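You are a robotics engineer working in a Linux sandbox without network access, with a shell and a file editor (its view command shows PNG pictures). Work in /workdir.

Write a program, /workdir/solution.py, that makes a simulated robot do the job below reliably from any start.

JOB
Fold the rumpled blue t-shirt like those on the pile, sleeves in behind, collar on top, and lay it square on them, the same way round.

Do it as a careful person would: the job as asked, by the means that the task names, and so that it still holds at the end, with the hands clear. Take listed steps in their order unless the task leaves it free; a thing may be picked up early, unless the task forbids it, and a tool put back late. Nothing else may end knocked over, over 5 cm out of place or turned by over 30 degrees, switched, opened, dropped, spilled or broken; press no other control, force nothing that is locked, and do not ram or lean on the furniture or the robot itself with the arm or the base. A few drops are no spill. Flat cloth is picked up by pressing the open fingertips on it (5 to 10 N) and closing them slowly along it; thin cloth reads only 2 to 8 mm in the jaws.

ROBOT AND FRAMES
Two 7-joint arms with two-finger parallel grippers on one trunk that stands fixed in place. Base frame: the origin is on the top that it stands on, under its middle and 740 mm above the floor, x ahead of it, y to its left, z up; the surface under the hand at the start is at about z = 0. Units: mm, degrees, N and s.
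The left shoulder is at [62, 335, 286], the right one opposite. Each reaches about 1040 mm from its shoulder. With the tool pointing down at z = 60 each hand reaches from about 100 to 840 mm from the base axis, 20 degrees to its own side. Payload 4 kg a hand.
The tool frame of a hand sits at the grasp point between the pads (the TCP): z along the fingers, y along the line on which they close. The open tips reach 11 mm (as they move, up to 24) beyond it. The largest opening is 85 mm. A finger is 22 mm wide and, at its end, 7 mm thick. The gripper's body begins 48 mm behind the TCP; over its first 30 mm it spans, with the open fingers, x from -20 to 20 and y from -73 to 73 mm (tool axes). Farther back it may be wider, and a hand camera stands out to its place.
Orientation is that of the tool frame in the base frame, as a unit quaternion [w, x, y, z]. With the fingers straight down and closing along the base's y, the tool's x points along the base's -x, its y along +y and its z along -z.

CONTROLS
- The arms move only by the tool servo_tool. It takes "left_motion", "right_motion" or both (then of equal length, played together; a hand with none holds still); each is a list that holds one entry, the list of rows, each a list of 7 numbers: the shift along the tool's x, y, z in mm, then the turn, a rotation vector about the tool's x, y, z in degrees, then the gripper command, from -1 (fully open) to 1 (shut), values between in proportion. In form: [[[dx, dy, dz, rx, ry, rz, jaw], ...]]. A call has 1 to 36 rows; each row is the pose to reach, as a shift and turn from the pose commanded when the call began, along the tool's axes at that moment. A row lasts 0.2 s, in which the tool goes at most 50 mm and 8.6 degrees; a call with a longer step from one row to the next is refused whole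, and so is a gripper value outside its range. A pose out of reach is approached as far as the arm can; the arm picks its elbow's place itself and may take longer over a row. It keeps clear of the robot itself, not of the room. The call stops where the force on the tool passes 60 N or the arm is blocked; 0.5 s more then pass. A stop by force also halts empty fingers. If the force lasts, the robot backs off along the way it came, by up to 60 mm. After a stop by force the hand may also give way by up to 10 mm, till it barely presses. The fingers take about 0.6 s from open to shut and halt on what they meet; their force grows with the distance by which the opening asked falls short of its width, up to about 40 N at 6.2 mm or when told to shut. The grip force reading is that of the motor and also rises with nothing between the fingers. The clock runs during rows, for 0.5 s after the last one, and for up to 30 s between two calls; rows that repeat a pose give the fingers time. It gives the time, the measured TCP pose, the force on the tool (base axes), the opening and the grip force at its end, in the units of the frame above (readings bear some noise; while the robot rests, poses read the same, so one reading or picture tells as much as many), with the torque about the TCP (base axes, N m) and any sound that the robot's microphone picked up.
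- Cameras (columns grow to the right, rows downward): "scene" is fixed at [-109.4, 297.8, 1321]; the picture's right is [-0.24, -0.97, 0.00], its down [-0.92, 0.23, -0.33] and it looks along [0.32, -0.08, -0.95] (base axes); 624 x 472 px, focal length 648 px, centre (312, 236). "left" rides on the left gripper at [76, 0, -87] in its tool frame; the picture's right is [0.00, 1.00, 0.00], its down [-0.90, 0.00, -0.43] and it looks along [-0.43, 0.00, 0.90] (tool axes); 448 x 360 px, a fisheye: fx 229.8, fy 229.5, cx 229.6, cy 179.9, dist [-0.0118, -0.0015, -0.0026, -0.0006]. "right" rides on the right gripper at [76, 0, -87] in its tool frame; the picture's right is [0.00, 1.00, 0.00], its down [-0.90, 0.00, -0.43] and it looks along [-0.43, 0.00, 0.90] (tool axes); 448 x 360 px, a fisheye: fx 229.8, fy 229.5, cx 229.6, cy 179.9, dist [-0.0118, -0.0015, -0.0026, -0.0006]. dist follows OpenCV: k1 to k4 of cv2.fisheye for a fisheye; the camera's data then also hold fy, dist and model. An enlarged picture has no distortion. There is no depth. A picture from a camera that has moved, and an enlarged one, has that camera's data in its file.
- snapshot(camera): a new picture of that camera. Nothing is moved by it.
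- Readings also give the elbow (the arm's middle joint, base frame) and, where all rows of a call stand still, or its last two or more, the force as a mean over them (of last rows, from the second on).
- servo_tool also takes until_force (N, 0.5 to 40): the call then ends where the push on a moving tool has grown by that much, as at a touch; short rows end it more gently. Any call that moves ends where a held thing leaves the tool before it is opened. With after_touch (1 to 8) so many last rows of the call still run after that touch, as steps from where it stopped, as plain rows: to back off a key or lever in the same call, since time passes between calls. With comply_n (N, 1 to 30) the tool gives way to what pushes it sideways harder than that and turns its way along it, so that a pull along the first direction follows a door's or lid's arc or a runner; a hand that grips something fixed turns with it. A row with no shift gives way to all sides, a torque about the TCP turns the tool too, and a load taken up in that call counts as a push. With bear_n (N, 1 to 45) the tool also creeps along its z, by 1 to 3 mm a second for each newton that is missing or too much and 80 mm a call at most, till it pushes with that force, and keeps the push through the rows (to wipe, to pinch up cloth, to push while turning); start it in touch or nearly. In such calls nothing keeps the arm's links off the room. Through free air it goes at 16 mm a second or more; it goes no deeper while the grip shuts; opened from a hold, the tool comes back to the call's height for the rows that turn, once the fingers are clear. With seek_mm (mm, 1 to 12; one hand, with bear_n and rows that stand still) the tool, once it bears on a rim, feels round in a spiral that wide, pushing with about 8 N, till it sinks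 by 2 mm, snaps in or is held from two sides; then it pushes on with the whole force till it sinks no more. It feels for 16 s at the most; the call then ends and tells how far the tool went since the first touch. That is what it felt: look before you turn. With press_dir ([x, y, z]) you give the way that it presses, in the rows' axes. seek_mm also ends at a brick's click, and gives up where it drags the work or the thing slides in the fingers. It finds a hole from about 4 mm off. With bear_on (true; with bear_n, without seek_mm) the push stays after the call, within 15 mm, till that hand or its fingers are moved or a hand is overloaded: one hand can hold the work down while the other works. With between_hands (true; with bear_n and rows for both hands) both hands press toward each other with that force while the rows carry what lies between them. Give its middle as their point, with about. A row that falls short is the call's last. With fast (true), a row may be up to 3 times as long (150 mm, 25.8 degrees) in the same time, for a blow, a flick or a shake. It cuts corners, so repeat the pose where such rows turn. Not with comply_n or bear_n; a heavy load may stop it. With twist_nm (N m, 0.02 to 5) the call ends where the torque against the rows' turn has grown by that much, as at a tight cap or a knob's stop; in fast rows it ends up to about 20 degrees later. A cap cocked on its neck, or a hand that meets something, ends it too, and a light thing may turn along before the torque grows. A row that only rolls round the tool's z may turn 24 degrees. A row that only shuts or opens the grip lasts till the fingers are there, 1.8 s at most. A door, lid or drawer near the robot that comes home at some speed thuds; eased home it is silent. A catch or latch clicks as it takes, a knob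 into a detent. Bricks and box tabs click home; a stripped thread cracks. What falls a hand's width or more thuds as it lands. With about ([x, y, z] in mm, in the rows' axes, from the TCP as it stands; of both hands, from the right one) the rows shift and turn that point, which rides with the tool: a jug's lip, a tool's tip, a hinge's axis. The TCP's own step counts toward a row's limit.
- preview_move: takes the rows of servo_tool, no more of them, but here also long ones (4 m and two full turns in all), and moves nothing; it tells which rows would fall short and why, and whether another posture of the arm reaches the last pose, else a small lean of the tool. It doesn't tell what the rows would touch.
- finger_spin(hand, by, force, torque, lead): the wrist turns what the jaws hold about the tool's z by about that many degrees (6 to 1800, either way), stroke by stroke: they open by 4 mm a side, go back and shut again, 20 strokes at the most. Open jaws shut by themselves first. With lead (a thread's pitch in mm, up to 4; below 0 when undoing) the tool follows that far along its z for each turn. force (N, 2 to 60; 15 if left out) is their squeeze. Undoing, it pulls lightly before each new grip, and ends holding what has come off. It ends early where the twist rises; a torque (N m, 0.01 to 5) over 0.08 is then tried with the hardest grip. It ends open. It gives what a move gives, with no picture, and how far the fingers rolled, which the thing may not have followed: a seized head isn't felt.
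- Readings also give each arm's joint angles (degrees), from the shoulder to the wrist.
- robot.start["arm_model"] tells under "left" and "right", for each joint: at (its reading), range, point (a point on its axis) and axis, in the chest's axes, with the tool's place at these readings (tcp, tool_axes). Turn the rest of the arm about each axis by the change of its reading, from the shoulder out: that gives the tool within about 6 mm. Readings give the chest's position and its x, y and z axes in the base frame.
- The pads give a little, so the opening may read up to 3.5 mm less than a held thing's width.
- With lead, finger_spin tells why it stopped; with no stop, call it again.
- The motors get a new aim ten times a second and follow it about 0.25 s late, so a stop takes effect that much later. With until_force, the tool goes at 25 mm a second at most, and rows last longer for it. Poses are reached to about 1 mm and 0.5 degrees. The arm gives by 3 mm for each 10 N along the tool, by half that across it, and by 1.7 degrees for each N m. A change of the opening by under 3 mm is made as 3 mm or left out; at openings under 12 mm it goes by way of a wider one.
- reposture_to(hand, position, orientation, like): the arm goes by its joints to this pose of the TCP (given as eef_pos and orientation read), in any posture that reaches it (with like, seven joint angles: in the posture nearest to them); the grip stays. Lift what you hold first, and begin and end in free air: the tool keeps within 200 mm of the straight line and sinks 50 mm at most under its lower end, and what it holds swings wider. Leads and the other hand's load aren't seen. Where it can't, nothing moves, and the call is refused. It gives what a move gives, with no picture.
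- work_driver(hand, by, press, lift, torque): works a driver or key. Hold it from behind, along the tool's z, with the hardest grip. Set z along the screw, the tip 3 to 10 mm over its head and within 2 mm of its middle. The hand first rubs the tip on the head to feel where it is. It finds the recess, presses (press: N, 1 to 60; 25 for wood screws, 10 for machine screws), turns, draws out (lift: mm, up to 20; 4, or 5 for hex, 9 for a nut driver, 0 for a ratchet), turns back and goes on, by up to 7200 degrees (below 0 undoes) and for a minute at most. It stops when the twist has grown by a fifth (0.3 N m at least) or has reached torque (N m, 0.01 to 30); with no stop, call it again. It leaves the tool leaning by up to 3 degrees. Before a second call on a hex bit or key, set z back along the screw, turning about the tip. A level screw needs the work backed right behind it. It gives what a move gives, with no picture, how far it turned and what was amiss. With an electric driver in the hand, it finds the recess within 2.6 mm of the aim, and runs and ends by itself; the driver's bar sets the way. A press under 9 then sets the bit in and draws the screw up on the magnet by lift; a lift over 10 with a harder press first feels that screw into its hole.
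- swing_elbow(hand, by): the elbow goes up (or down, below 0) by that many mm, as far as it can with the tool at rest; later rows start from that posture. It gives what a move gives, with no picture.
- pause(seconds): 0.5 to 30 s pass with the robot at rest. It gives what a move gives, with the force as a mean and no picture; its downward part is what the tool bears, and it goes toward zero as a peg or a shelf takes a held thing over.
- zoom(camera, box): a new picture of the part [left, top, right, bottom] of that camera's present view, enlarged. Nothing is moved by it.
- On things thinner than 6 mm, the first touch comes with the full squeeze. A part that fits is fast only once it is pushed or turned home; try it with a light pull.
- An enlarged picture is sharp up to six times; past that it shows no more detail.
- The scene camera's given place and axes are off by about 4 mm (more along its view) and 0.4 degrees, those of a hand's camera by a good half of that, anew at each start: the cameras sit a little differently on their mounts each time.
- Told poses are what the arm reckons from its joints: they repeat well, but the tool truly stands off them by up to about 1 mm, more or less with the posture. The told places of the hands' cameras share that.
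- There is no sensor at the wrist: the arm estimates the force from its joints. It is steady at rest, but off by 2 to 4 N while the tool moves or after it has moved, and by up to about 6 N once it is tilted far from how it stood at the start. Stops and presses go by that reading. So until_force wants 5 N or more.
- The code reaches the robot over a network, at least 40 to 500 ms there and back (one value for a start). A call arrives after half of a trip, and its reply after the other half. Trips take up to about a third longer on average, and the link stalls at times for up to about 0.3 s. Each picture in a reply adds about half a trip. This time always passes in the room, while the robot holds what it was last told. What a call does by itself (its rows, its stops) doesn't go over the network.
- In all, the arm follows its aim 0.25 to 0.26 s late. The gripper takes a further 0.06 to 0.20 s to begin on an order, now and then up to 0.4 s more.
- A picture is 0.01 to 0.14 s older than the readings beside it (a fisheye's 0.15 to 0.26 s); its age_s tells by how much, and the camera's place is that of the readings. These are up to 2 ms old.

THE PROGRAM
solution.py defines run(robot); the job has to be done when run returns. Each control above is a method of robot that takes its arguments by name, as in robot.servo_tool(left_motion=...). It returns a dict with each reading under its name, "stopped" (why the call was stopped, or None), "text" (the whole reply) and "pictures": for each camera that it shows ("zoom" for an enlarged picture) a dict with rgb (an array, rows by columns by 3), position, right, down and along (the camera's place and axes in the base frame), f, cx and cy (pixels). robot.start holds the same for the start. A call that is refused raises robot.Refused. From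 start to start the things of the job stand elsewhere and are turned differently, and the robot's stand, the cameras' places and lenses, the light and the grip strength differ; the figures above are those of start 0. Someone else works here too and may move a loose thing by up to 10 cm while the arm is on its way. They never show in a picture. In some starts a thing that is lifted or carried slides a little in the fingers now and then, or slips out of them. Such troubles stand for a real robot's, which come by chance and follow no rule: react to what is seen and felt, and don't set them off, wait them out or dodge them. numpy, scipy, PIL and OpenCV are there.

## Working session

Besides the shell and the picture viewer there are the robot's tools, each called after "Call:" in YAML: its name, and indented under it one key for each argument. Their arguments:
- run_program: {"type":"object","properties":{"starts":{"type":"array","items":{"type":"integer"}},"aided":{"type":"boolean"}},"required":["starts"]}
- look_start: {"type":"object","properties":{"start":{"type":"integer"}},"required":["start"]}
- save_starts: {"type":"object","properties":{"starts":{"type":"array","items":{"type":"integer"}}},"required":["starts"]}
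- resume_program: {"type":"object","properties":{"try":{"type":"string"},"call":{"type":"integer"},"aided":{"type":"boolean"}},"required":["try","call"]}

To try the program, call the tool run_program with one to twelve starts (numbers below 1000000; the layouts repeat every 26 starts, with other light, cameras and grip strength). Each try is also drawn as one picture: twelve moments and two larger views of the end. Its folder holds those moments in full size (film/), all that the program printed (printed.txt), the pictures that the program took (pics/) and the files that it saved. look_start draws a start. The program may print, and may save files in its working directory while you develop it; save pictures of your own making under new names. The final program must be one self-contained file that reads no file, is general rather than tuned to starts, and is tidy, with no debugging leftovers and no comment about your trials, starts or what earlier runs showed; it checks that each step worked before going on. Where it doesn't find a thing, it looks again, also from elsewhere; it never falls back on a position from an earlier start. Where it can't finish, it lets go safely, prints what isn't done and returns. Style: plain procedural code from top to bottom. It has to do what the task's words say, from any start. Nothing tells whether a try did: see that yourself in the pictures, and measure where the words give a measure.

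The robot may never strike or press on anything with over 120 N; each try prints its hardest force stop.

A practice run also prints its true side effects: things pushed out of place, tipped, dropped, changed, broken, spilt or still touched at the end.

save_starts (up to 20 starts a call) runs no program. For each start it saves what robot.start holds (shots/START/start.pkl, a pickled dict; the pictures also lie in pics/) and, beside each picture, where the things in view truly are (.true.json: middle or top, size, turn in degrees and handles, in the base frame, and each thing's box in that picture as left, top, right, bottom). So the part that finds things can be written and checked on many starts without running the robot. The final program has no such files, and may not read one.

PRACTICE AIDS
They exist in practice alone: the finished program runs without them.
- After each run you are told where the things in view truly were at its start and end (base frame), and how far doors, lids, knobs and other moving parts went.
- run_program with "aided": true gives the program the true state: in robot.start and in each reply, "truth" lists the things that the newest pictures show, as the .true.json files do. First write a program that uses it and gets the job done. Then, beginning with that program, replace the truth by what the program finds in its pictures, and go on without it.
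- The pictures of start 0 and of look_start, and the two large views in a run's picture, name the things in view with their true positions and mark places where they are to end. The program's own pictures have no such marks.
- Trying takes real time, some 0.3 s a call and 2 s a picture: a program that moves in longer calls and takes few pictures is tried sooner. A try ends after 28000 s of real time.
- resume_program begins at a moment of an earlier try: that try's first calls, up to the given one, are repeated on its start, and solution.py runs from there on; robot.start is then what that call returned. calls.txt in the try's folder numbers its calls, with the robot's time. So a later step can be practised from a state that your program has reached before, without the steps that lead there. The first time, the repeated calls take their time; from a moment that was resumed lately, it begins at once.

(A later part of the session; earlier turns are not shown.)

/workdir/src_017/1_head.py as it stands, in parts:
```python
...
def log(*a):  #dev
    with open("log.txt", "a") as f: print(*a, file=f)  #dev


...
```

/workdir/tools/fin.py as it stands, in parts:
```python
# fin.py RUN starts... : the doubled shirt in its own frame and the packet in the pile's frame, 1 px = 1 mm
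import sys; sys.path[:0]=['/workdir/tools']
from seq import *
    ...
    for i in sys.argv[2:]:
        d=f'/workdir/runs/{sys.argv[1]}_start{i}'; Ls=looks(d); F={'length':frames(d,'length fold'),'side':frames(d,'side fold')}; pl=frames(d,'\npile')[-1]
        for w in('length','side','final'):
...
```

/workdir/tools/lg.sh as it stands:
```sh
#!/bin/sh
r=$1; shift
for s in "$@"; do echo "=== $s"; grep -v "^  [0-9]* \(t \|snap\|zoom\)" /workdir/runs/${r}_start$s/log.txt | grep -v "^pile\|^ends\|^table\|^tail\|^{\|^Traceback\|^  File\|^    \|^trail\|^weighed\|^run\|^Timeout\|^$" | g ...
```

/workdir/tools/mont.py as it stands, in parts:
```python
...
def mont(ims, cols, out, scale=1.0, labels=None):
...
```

View /workdir/view/a.png

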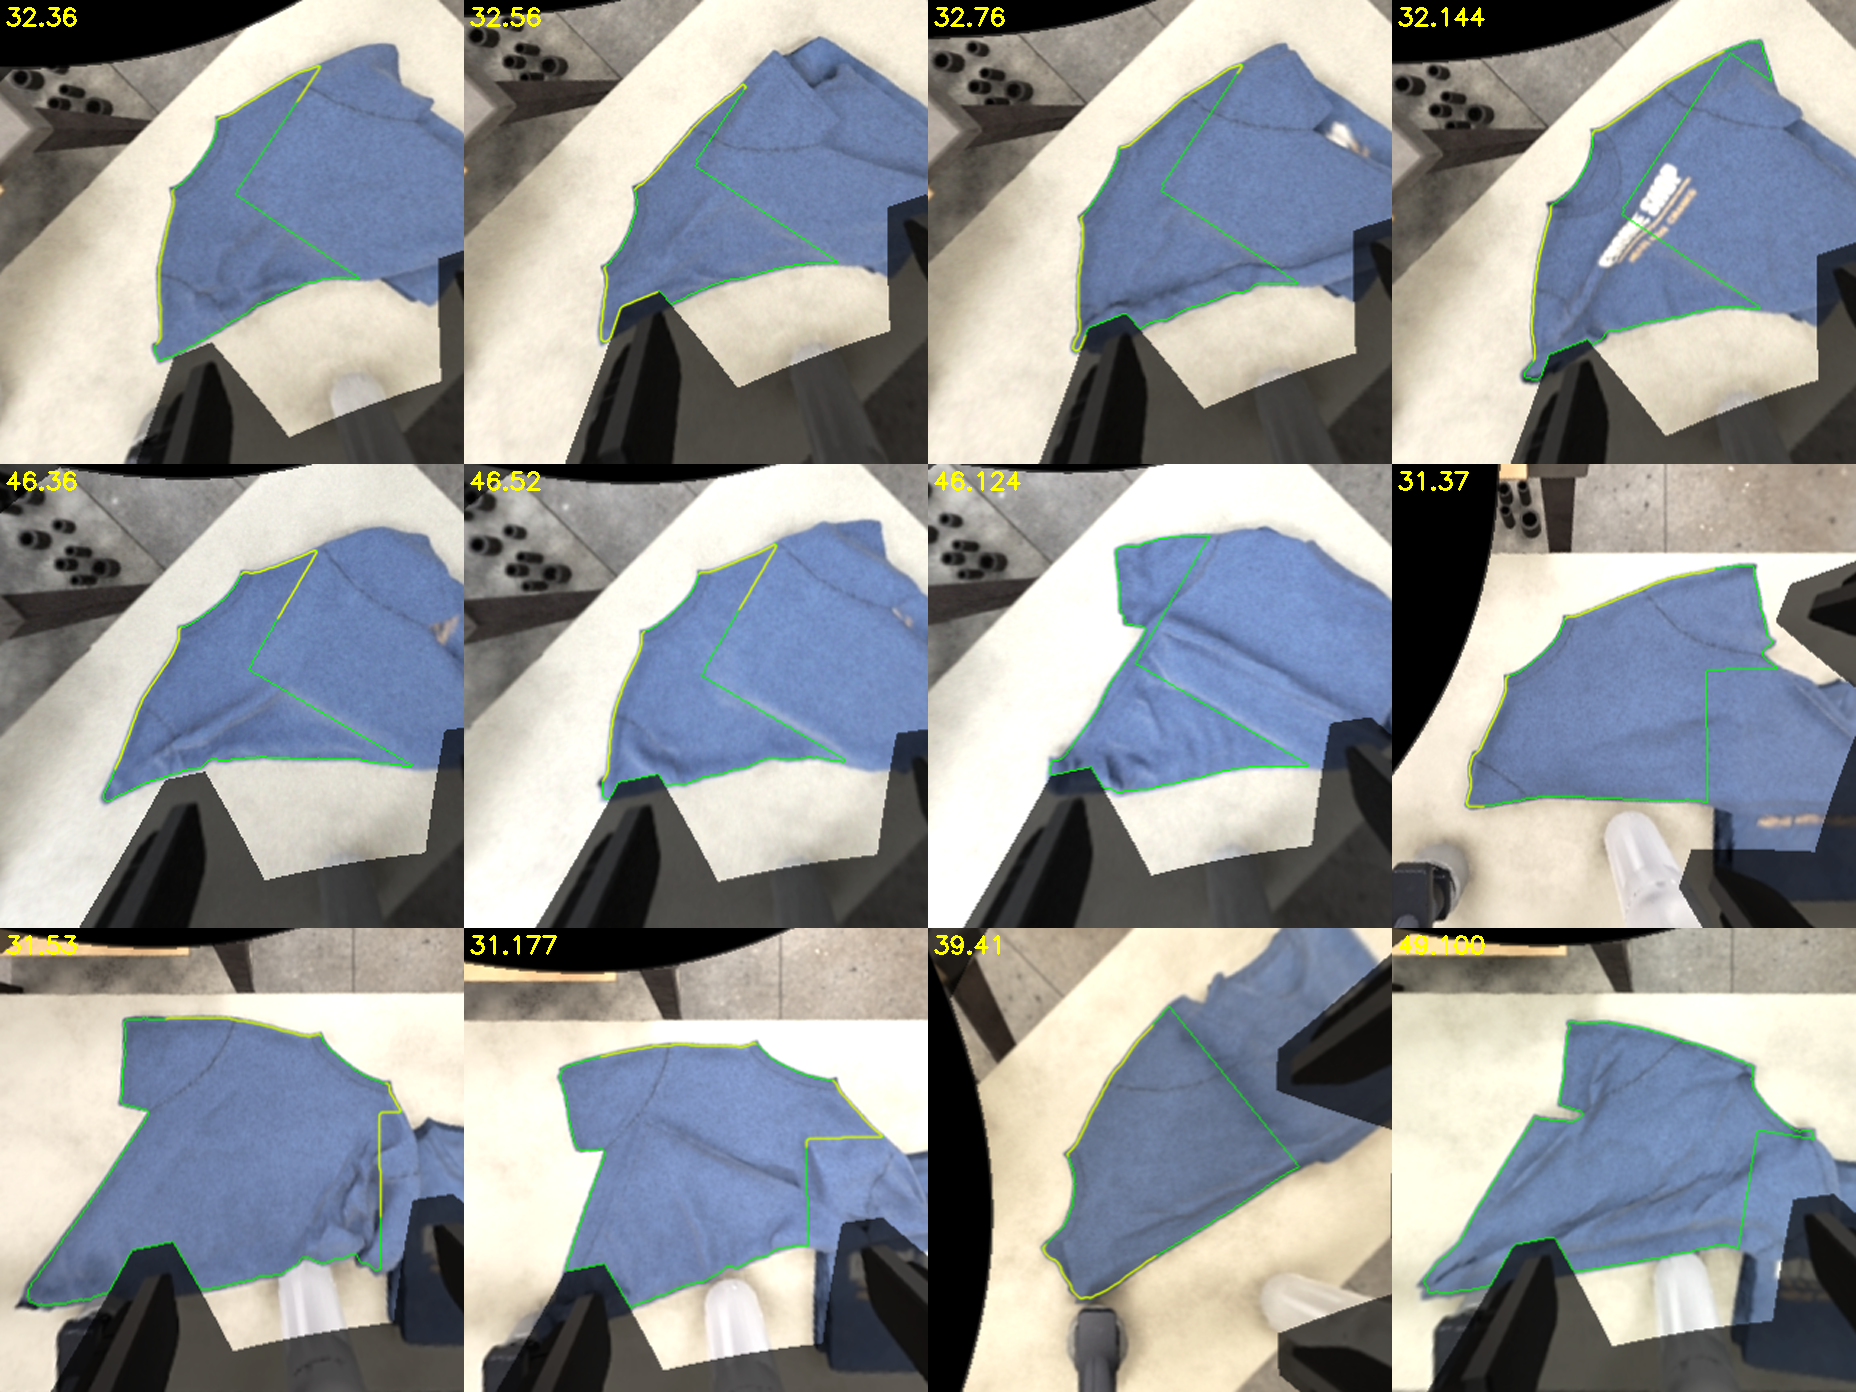

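```bash
cd /workdir; cat > tools/pack.py <<'E'
# pack.py RUN starts... : enlarged views of the packet
import sys; sys.path[:0]=['/workdir/tools']
from fin import *
ims=[];lab=[]
for i in sys.argv[2:]:
    d=f'/workdir/runs/{sys.argv[1]}_start{i}'; fs=sorted(glob.glob(d+'/pics/*zoom*.png')); fin=re.findall(r'\nfinal (.*)',open(d+'/log.txt').read())
    for f,t in list(zip(fs,fin))[:1 if len(fs)>4 else 4]:
        im=cv2.imread(f); s=min(620/im.shape[1],480/im.shape[0]); im=cv2.resize(im,None,fx=s,fy=s,interpolation=cv2.INTER_CUBIC); o=np.zeros((480,620,3),np.uint8); o[:im.shape[0],:im.shape[1]]=np.clip(im*1.3,0,255)[:480,:620]
        ims.append(o); lab.append(str(i)+' '+t.replace('np.float64',''))
mont(ims,3,'/workdir/view/a.png',1 if len(ims)<=12 else 0.8,lab)
E
python3 tools/pack.py 017 27 26 80 47 88 29 35 31 49; tools/lg.sh 017 35 | grep -v "OFF\|option\|sleeve" | head -48
```

```text
=== 35
heap right [170,147]
tip [246,217] hang 451
tip [178,-2] hang 751
spread left [128,214]@172.5 -1 cost 39
taut 735 from 641, grips 2
yoke [398,323]@12.1 miss 2.5 next 9.2 filled 1.00 dip 14 chord 143 [[-38,-135],[-34,136]] 0
   clear [1.8 2.4] 1.0
shoulders cost 0 -1.0
lay flat [398,323]@12.1 down [[353,89],[263,519]] [[-92,220],[-92,-220]] to [18,262]@174.0 cost 57 run 430 left -1.0
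taut 485 from 437, grips 440
yoke [76,69]@-179.6 miss 12.5 next 13.1 filled 1.00 dip 4 chord 137 [[-9,-143],[-59,110]] [-131,-187]
print [14,276]@174.5 140 0.86
expected flat [18,262]@174.0 None ('[5,-13]', 0)
waist [241,196] cost 0
length fold [14,276]@174.5 [[346,25],[383,414]] [[0,218],[0,-173]] to [230,262]@139.5 cost 216
taut 429 from 392, grips 391
yoke [196,277]@140.3 miss 2.4 next 9.2 filled 1.00 dip 13 chord 139 [[-32,-135],[-31,136]] [-193,3]
print [195,269]@140.5 140 0.92
expected doubled [230,262]@139.5 ('[36,11]', 1) ('[32,17]', 1)
lengths 376 skew -0.5 [246,228]
side fold [195,273]@140.1 1 left cost 54 [[195,79],[372,-69]] to [-122,-339]@-39.7 [[-122,-145],[-300,2]]
   steered 18 ['[3,-2]', '[9,-7]']
taut 239 from 230, grips 231
print [-139,-334]@-41.5 140 0.83
   past 1 wall 0 [-48,-38,-31,-21,-14,-20,-22,-25,-25,-24,-20,-18,-11,-18,-24,-30,-33,-39]
   past 1j wall 0 [-60,-60,-18,-4,-1,2,3,3,3,4,1,0,-1,0,-1,1,-2,-2,-3,0,-3,-3,-5]
   past -1 wall 0 [-15,3,16,20,22,27,28,34,45,58,68,70,70,70,70,70,70,-18]
   past (-0-1j) wall 1 [-21,-7,-5,-6,-7,-7,-7,-8,-8,-7,-7,-7,-6,-6,-7,-8,-7,-7,-6,-6,-8,-24,-53]
final ('[-7,-7]', np.float64(-1.8)) past 70 sticks 5
off pile right [-227,-356]
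tip [308,176] hang 720
tip [254,32] hang 711
tip [253,175] hang 699
spread right [130,218]@172.0 -1 cost 28
taut 652 from 589, grips 2
yoke [147,373]@175.3 miss 7.1 next 10.1 filled 1.00 dip 20 chord 100 [[-3,-124],[4,124]] 0
tip [109,13] hang 743
spread left [126,214]@172.0 -1 cost 40
taut 754 from 634, grips 2
yoke [362,281]@37.6 miss 3.2 next 10.4 filled 1.00 dip 12 chord 119 [[-32,-124],[-19,129]] [-173,15]
print [367,287]@35.0 140 0.82
   clear [2.9 3.2] 0.9230769230769231
tip [215,-39] hang 757
spread left [128,214]@172.5 -1 cost 39
taut 805 from 647, grips 2
yoke [425,423]@34.0 miss 1.4 next 8.9 filled 1.00 dip 18 chord 146 [[-30,-140],[-29,141]] 0
yoke [424,423]@33.0 miss 1.5 next 9.5 filled 1.00 dip 18 chord 145 [[-28,-141],[-31,140]] 0
```

View /workdir/view/a.png

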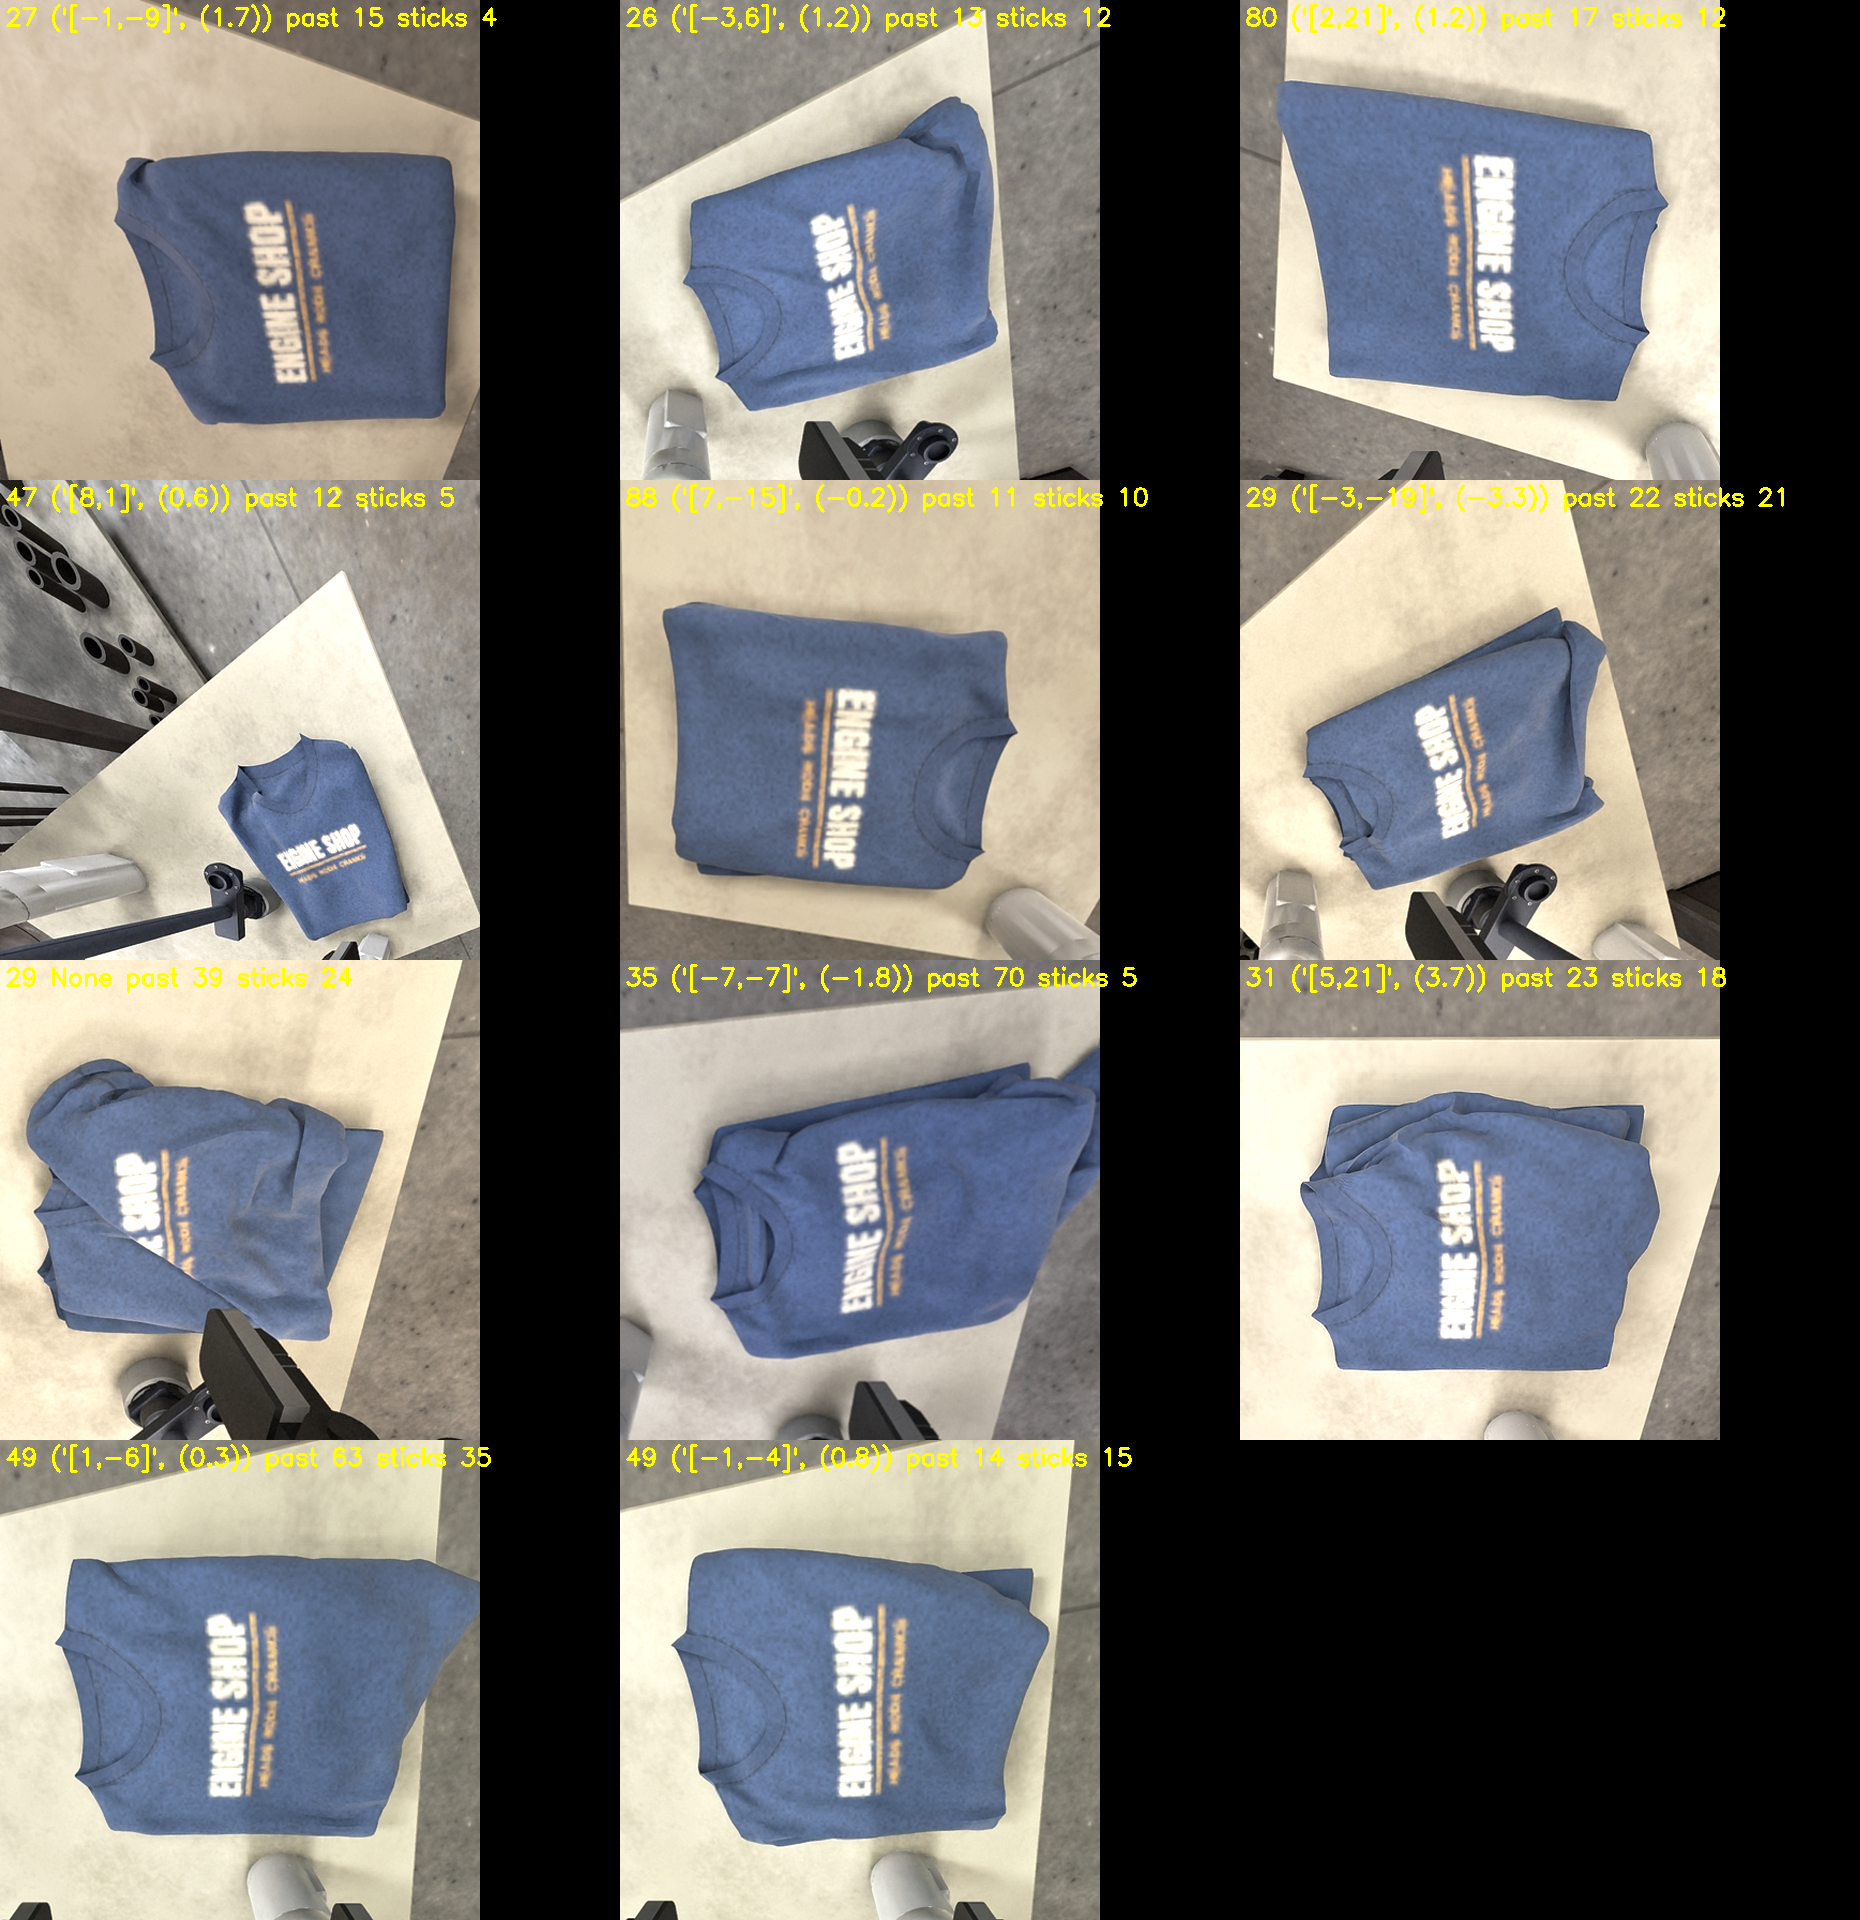

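```bash
cd /workdir; cat tools/fin.py tools/hang.py; for k in 017_start{27,80,47,88,26,29,35,31,49} 016_start{7,12,4,21,9}; do awk -v k=$k '/^side fold/{f=1;n=0} f&&/ t [0-9]/{n++; if(n>=2&&n<=5){s=""; for(i=1;i<=NF;i++) if($i ~ /^o[0-9]/) s=s" "$i; o=o" |"s}} f&&n==5{print k,o; f=0;o=""}' runs/$k/log.txt; done
```

```text
# fin.py RUN starts... : the doubled shirt in its own frame and the packet in the pile's frame, 1 px = 1 mm
import sys; sys.path[:0]=['/workdir/tools']
from seq import *
def framed(p,frame,z,half=300,top=110,bot=490):
    P=S.place(frame,(top-np.arange(top+bot))[:,None]+1j*(half-np.arange(2*half)))
    c,r,seen=S.pixels(p,P,z); im=cv2.remap(np.ascontiguousarray(p['rgb'][...,::-1]),c,r,cv2.INTER_CUBIC)
    im=np.clip(im*1.35,0,255).astype(np.uint8); im[~seen]//=2
    q=lambda a:(int(half-a.imag),int(top-a.real))
    o=np.r_[S.top_edge(np.linspace(-143,143,41)),-364+143j,-364-143j]
    for a in np.r_[o,np.arange(-364,-30,12)+143j,np.arange(-364,-30,12)-143j,-364+1j*np.arange(-143,143,12)]: cv2.circle(im,q(a),1,(0,255,255),-1)
    return im
def frames(d,key):
    return [(complex(int(m[1]),int(m[2])),S.turn(float(m[3]))) for m in re.finditer(key+r' \[(-?\d+),(-?\d+)\]@(-?[\d.]+)',open(d+'/log.txt').read())]
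if __name__=='__main__':
    ims=[];lab=[]
    for i in sys.argv[2:]:
        d=f'/workdir/runs/{sys.argv[1]}_start{i}'; Ls=looks(d); F={'length':frames(d,'length fold'),'side':frames(d,'side fold')}; pl=frames(d,'\npile')[-1]
        for w in('length','side','final'):
            f=[x for x in Ls if x[1]==w]
            if not f: ims.append(np.zeros((600,600,3),np.uint8)); lab.append(''); continue
            ims.append(framed(load(f[-1][0]),F[w][-1] if w in F else (pl[0]+182*pl[1],pl[1]),60 if w=='final' else 6)); lab.append(f'{i} {w}')
    mont(ims,3 if len(ims)<=9 else 6,'/workdir/view/a.png',1 if len(ims)<=9 else 0.55,lab)
# hang.py RUN key starts... : scene pictures taken first after each log line that begins with key, and the one after
import sys; sys.path[:0]=['/workdir/tools']
from looks import *
ims=[];lab=[]
for i in sys.argv[3:]:
    d=f'/workdir/runs/{sys.argv[1]}_start{i}'; L=open(d+'/log.txt').read().split('\n'); fs=sorted(glob.glob(d+'/pics/*_scene.png'))[1:]; k=0; want=0
    for l in L:
        if l.startswith(sys.argv[2]): want=2
        m=re.match(r'\s+(\d+) snap scene',l)
        if m:
            if want and k<len(fs): ims.append(cv2.imread(fs[k])); lab.append(f'{i}.{m[1]}'); want-=1
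            k+=1
mont(ims,4,'/workdir/view/a.png',0.78,lab)
017_start27  | o6.8 o8.0 | o5.2 o7.2 | o5.2 o7.2 | o4.8 o6.8
017_start80  | o5.2 o6.8 | o5.2 o6.8 | o5.2 o6.8 | o4.8 o6.5
017_start47  | o49.9 o50.4 | o6.8 o7.6 | o6.5 o7.2 | o6.5 o7.2
017_start88  | o6.7 o6.4 | o6.7 o6.1 | o6.4 o6.1 | o6.4 o4.9
017_start26  | o7.1 o6.0 | o6.9 o4.8 | o6.9 o4.8 | o5.3 o4.4
017_start29  | o7.2 o7.2 | o6.8 o4.8 | o6.8 o4.8 | o6.0 o4.5
017_start35  | o3.6 o4.0 | o3.6 o4.0 | o3.6 o4.0 | o3.6 o4.0
017_start35  | o4.8 o7.2 | o4.8 o6.8 | o4.8 o6.8 | o4.4 o6.0
017_start31  | o5.1 o7.5 | o4.8 o6.9 | o4.8 o6.9 | o4.5 o6.0
017_start49  | o3.7 o6.8 | o3.7 o4.4 | o3.7 o4.4 | o3.7 o4.4
017_start49  | o5.1 o4.1 | o5.1 o3.7 | o5.1 o3.7 | o4.4 o3.7
016_start7  | o6.5 o3.4 | o6.5 o3.4 | o6.5 o3.4 | o6.1 o3.4
016_start12  | o7.1 o6.8 | o5.1 o6.5 | o5.1 o6.5 | o4.8 o5.1
016_start4  | o6.9 o4.1 | o6.9 o4.1 | o6.4 o4.1 | o6.4 o4.1
016_start21  | o7.2 o4.3 | o6.5 o4.3 | o6.5 o4.3 | o6.0 o4.1
016_start9  | o4.7 o7.2 | o4.7 o6.8 | o4.7 o6.8 | o4.3 o5.0
```

```bash
cd /workdir; python3 tools/hang.py 017 "side fold" 26 29 31 49 80 27 47; python3 - <<'E'
import re,glob
for key in('length fold','lay flat','side fold'):
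    out=[]
    for d in sorted(glob.glob('/workdir/runs/01[67]_start*')):
        L=open(d+'/log.txt').read().split('\n')
        for j,l in enumerate(L):
            if l.startswith(key):
                R=[re.findall(r' o([\d.]+)',x) for x in L[j+1:j+9] if re.match(r'\s+\d+ t ',x)]
                R=[r for r in R if float(r[0])<15]
                if len(R)>2: out.append(f"{R[0][0]}>{R[2][0]} {R[0][1]}>{R[2][1]}")
    print(key,' | '.join(out))
E
```

```text
length fold 3.2>3.2 3.9>3.9 | 4.4>4.4 3.7>3.7 | 4.3>4.1 4.1>4.1 | 3.2>3.2 3.2>3.2 | 4.1>4.1 4.1>3.6 | 4.1>4.1 3.6>3.2 | 4.1>4.1 3.6>3.6 | 3.4>3.4 3.4>3.4 | 4.0>4.0 3.2>3.2 | 4.4>4.4 3.7>3.2 | 4.0>4.0 4.0>3.6 | 6.8>6.0 3.5>3.5 | 3.9>3.9 3.6>3.6 | 3.6>3.6 3.6>3.6 | 6.0>4.4 4.8>4.4 | 3.7>3.7 4.4>4.4 | 4.0>4.0 3.6>3.6 | 3.7>3.7 4.1>4.1 | 4.1>4.1 4.4>4.1 | 3.2>3.2 3.2>3.2 | 3.5>3.5 4.1>4.1
lay flat 6.4>6.0 3.2>3.2 | 3.9>3.7 2.8>2.8 | 8.1>4.8 3.2>3.2 | 6.7>6.4 3.5>3.2 | 3.5>3.5 4.0>3.2 | 2.7>2.7 3.7>3.1 | 3.6>3.6 3.6>3.2 | 2.5>2.2 8.3>7.9 | 4.4>4.4 2.7>2.7 | 3.6>3.6 3.6>3.6 | 3.2>3.2 3.2>3.2 | 3.2>3.2 3.2>3.2 | 3.2>3.2 4.8>2.7 | 4.1>4.1 3.2>3.2 | 3.0>3.0 5.7>3.0 | 4.3>4.0 2.9>2.9 | 4.7>4.0 3.2>3.2 | 3.2>2.9 3.6>3.2 | 3.2>3.2 3.2>3.2 | 3.6>3.6 4.0>4.0 | 3.5>3.5 3.5>3.5 | 3.6>3.6 3.3>3.3 | 3.2>3.2 3.2>3.2 | 3.6>3.6 3.6>3.6 | 8.1>3.3 3.0>2.2 | 3.0>3.0 3.0>3.0 | 2.9>2.9 3.1>3.1 | 5.4>3.1 3.1>3.1 | 4.1>4.1 3.7>3.7 | 3.2>3.2 3.2>3.2 | 4.1>4.1 3.2>3.2
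side fold 7.1>5.1 6.8>6.5 | 7.2>6.5 4.3>4.3 | 6.9>6.4 4.1>4.1 | 6.5>6.5 3.4>3.4 | 4.7>4.7 7.2>6.8 | 7.1>6.9 6.0>4.8 | 6.8>5.2 8.0>7.2 | 7.2>6.8 7.2>4.8 | 5.1>4.8 7.5>6.9 | 3.6>3.6 4.0>4.0 | 4.8>4.8 7.2>6.8 | 6.8>6.5 7.6>7.2 | 3.7>3.7 6.8>4.4 | 5.1>5.1 4.1>3.7 | 5.2>5.2 6.8>6.8 | 6.7>6.4 6.4>6.1
```

View /workdir/view/a.png

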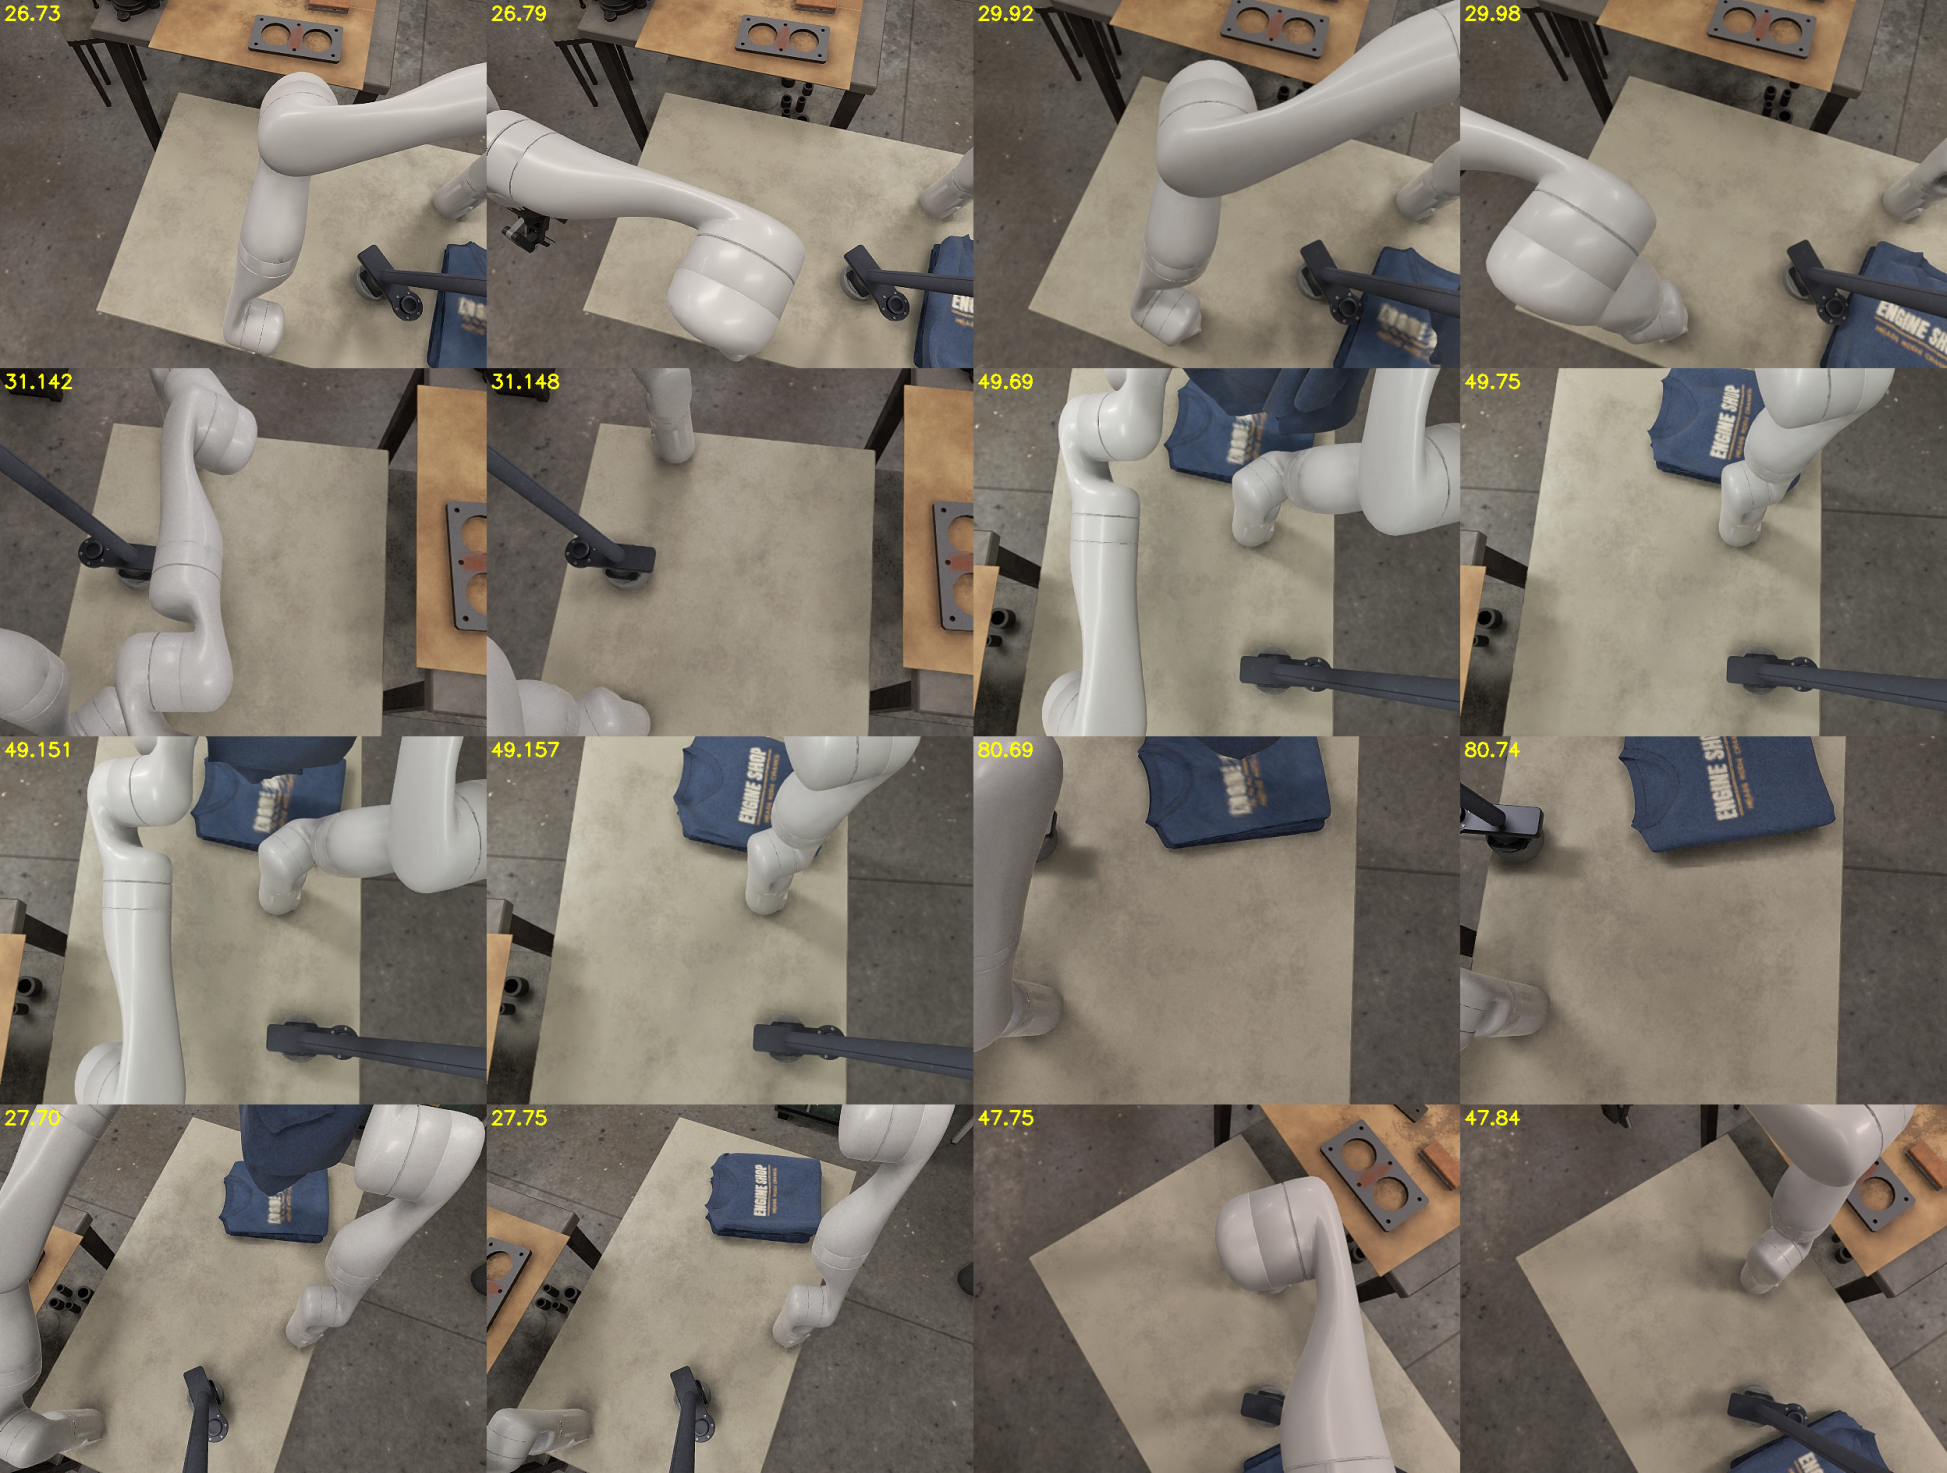

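```bash
cd /workdir; python3 tools/spr.py 017 39 32 46 31 49 29 35 27 26 80 47 88
```

```text
(no output)
```

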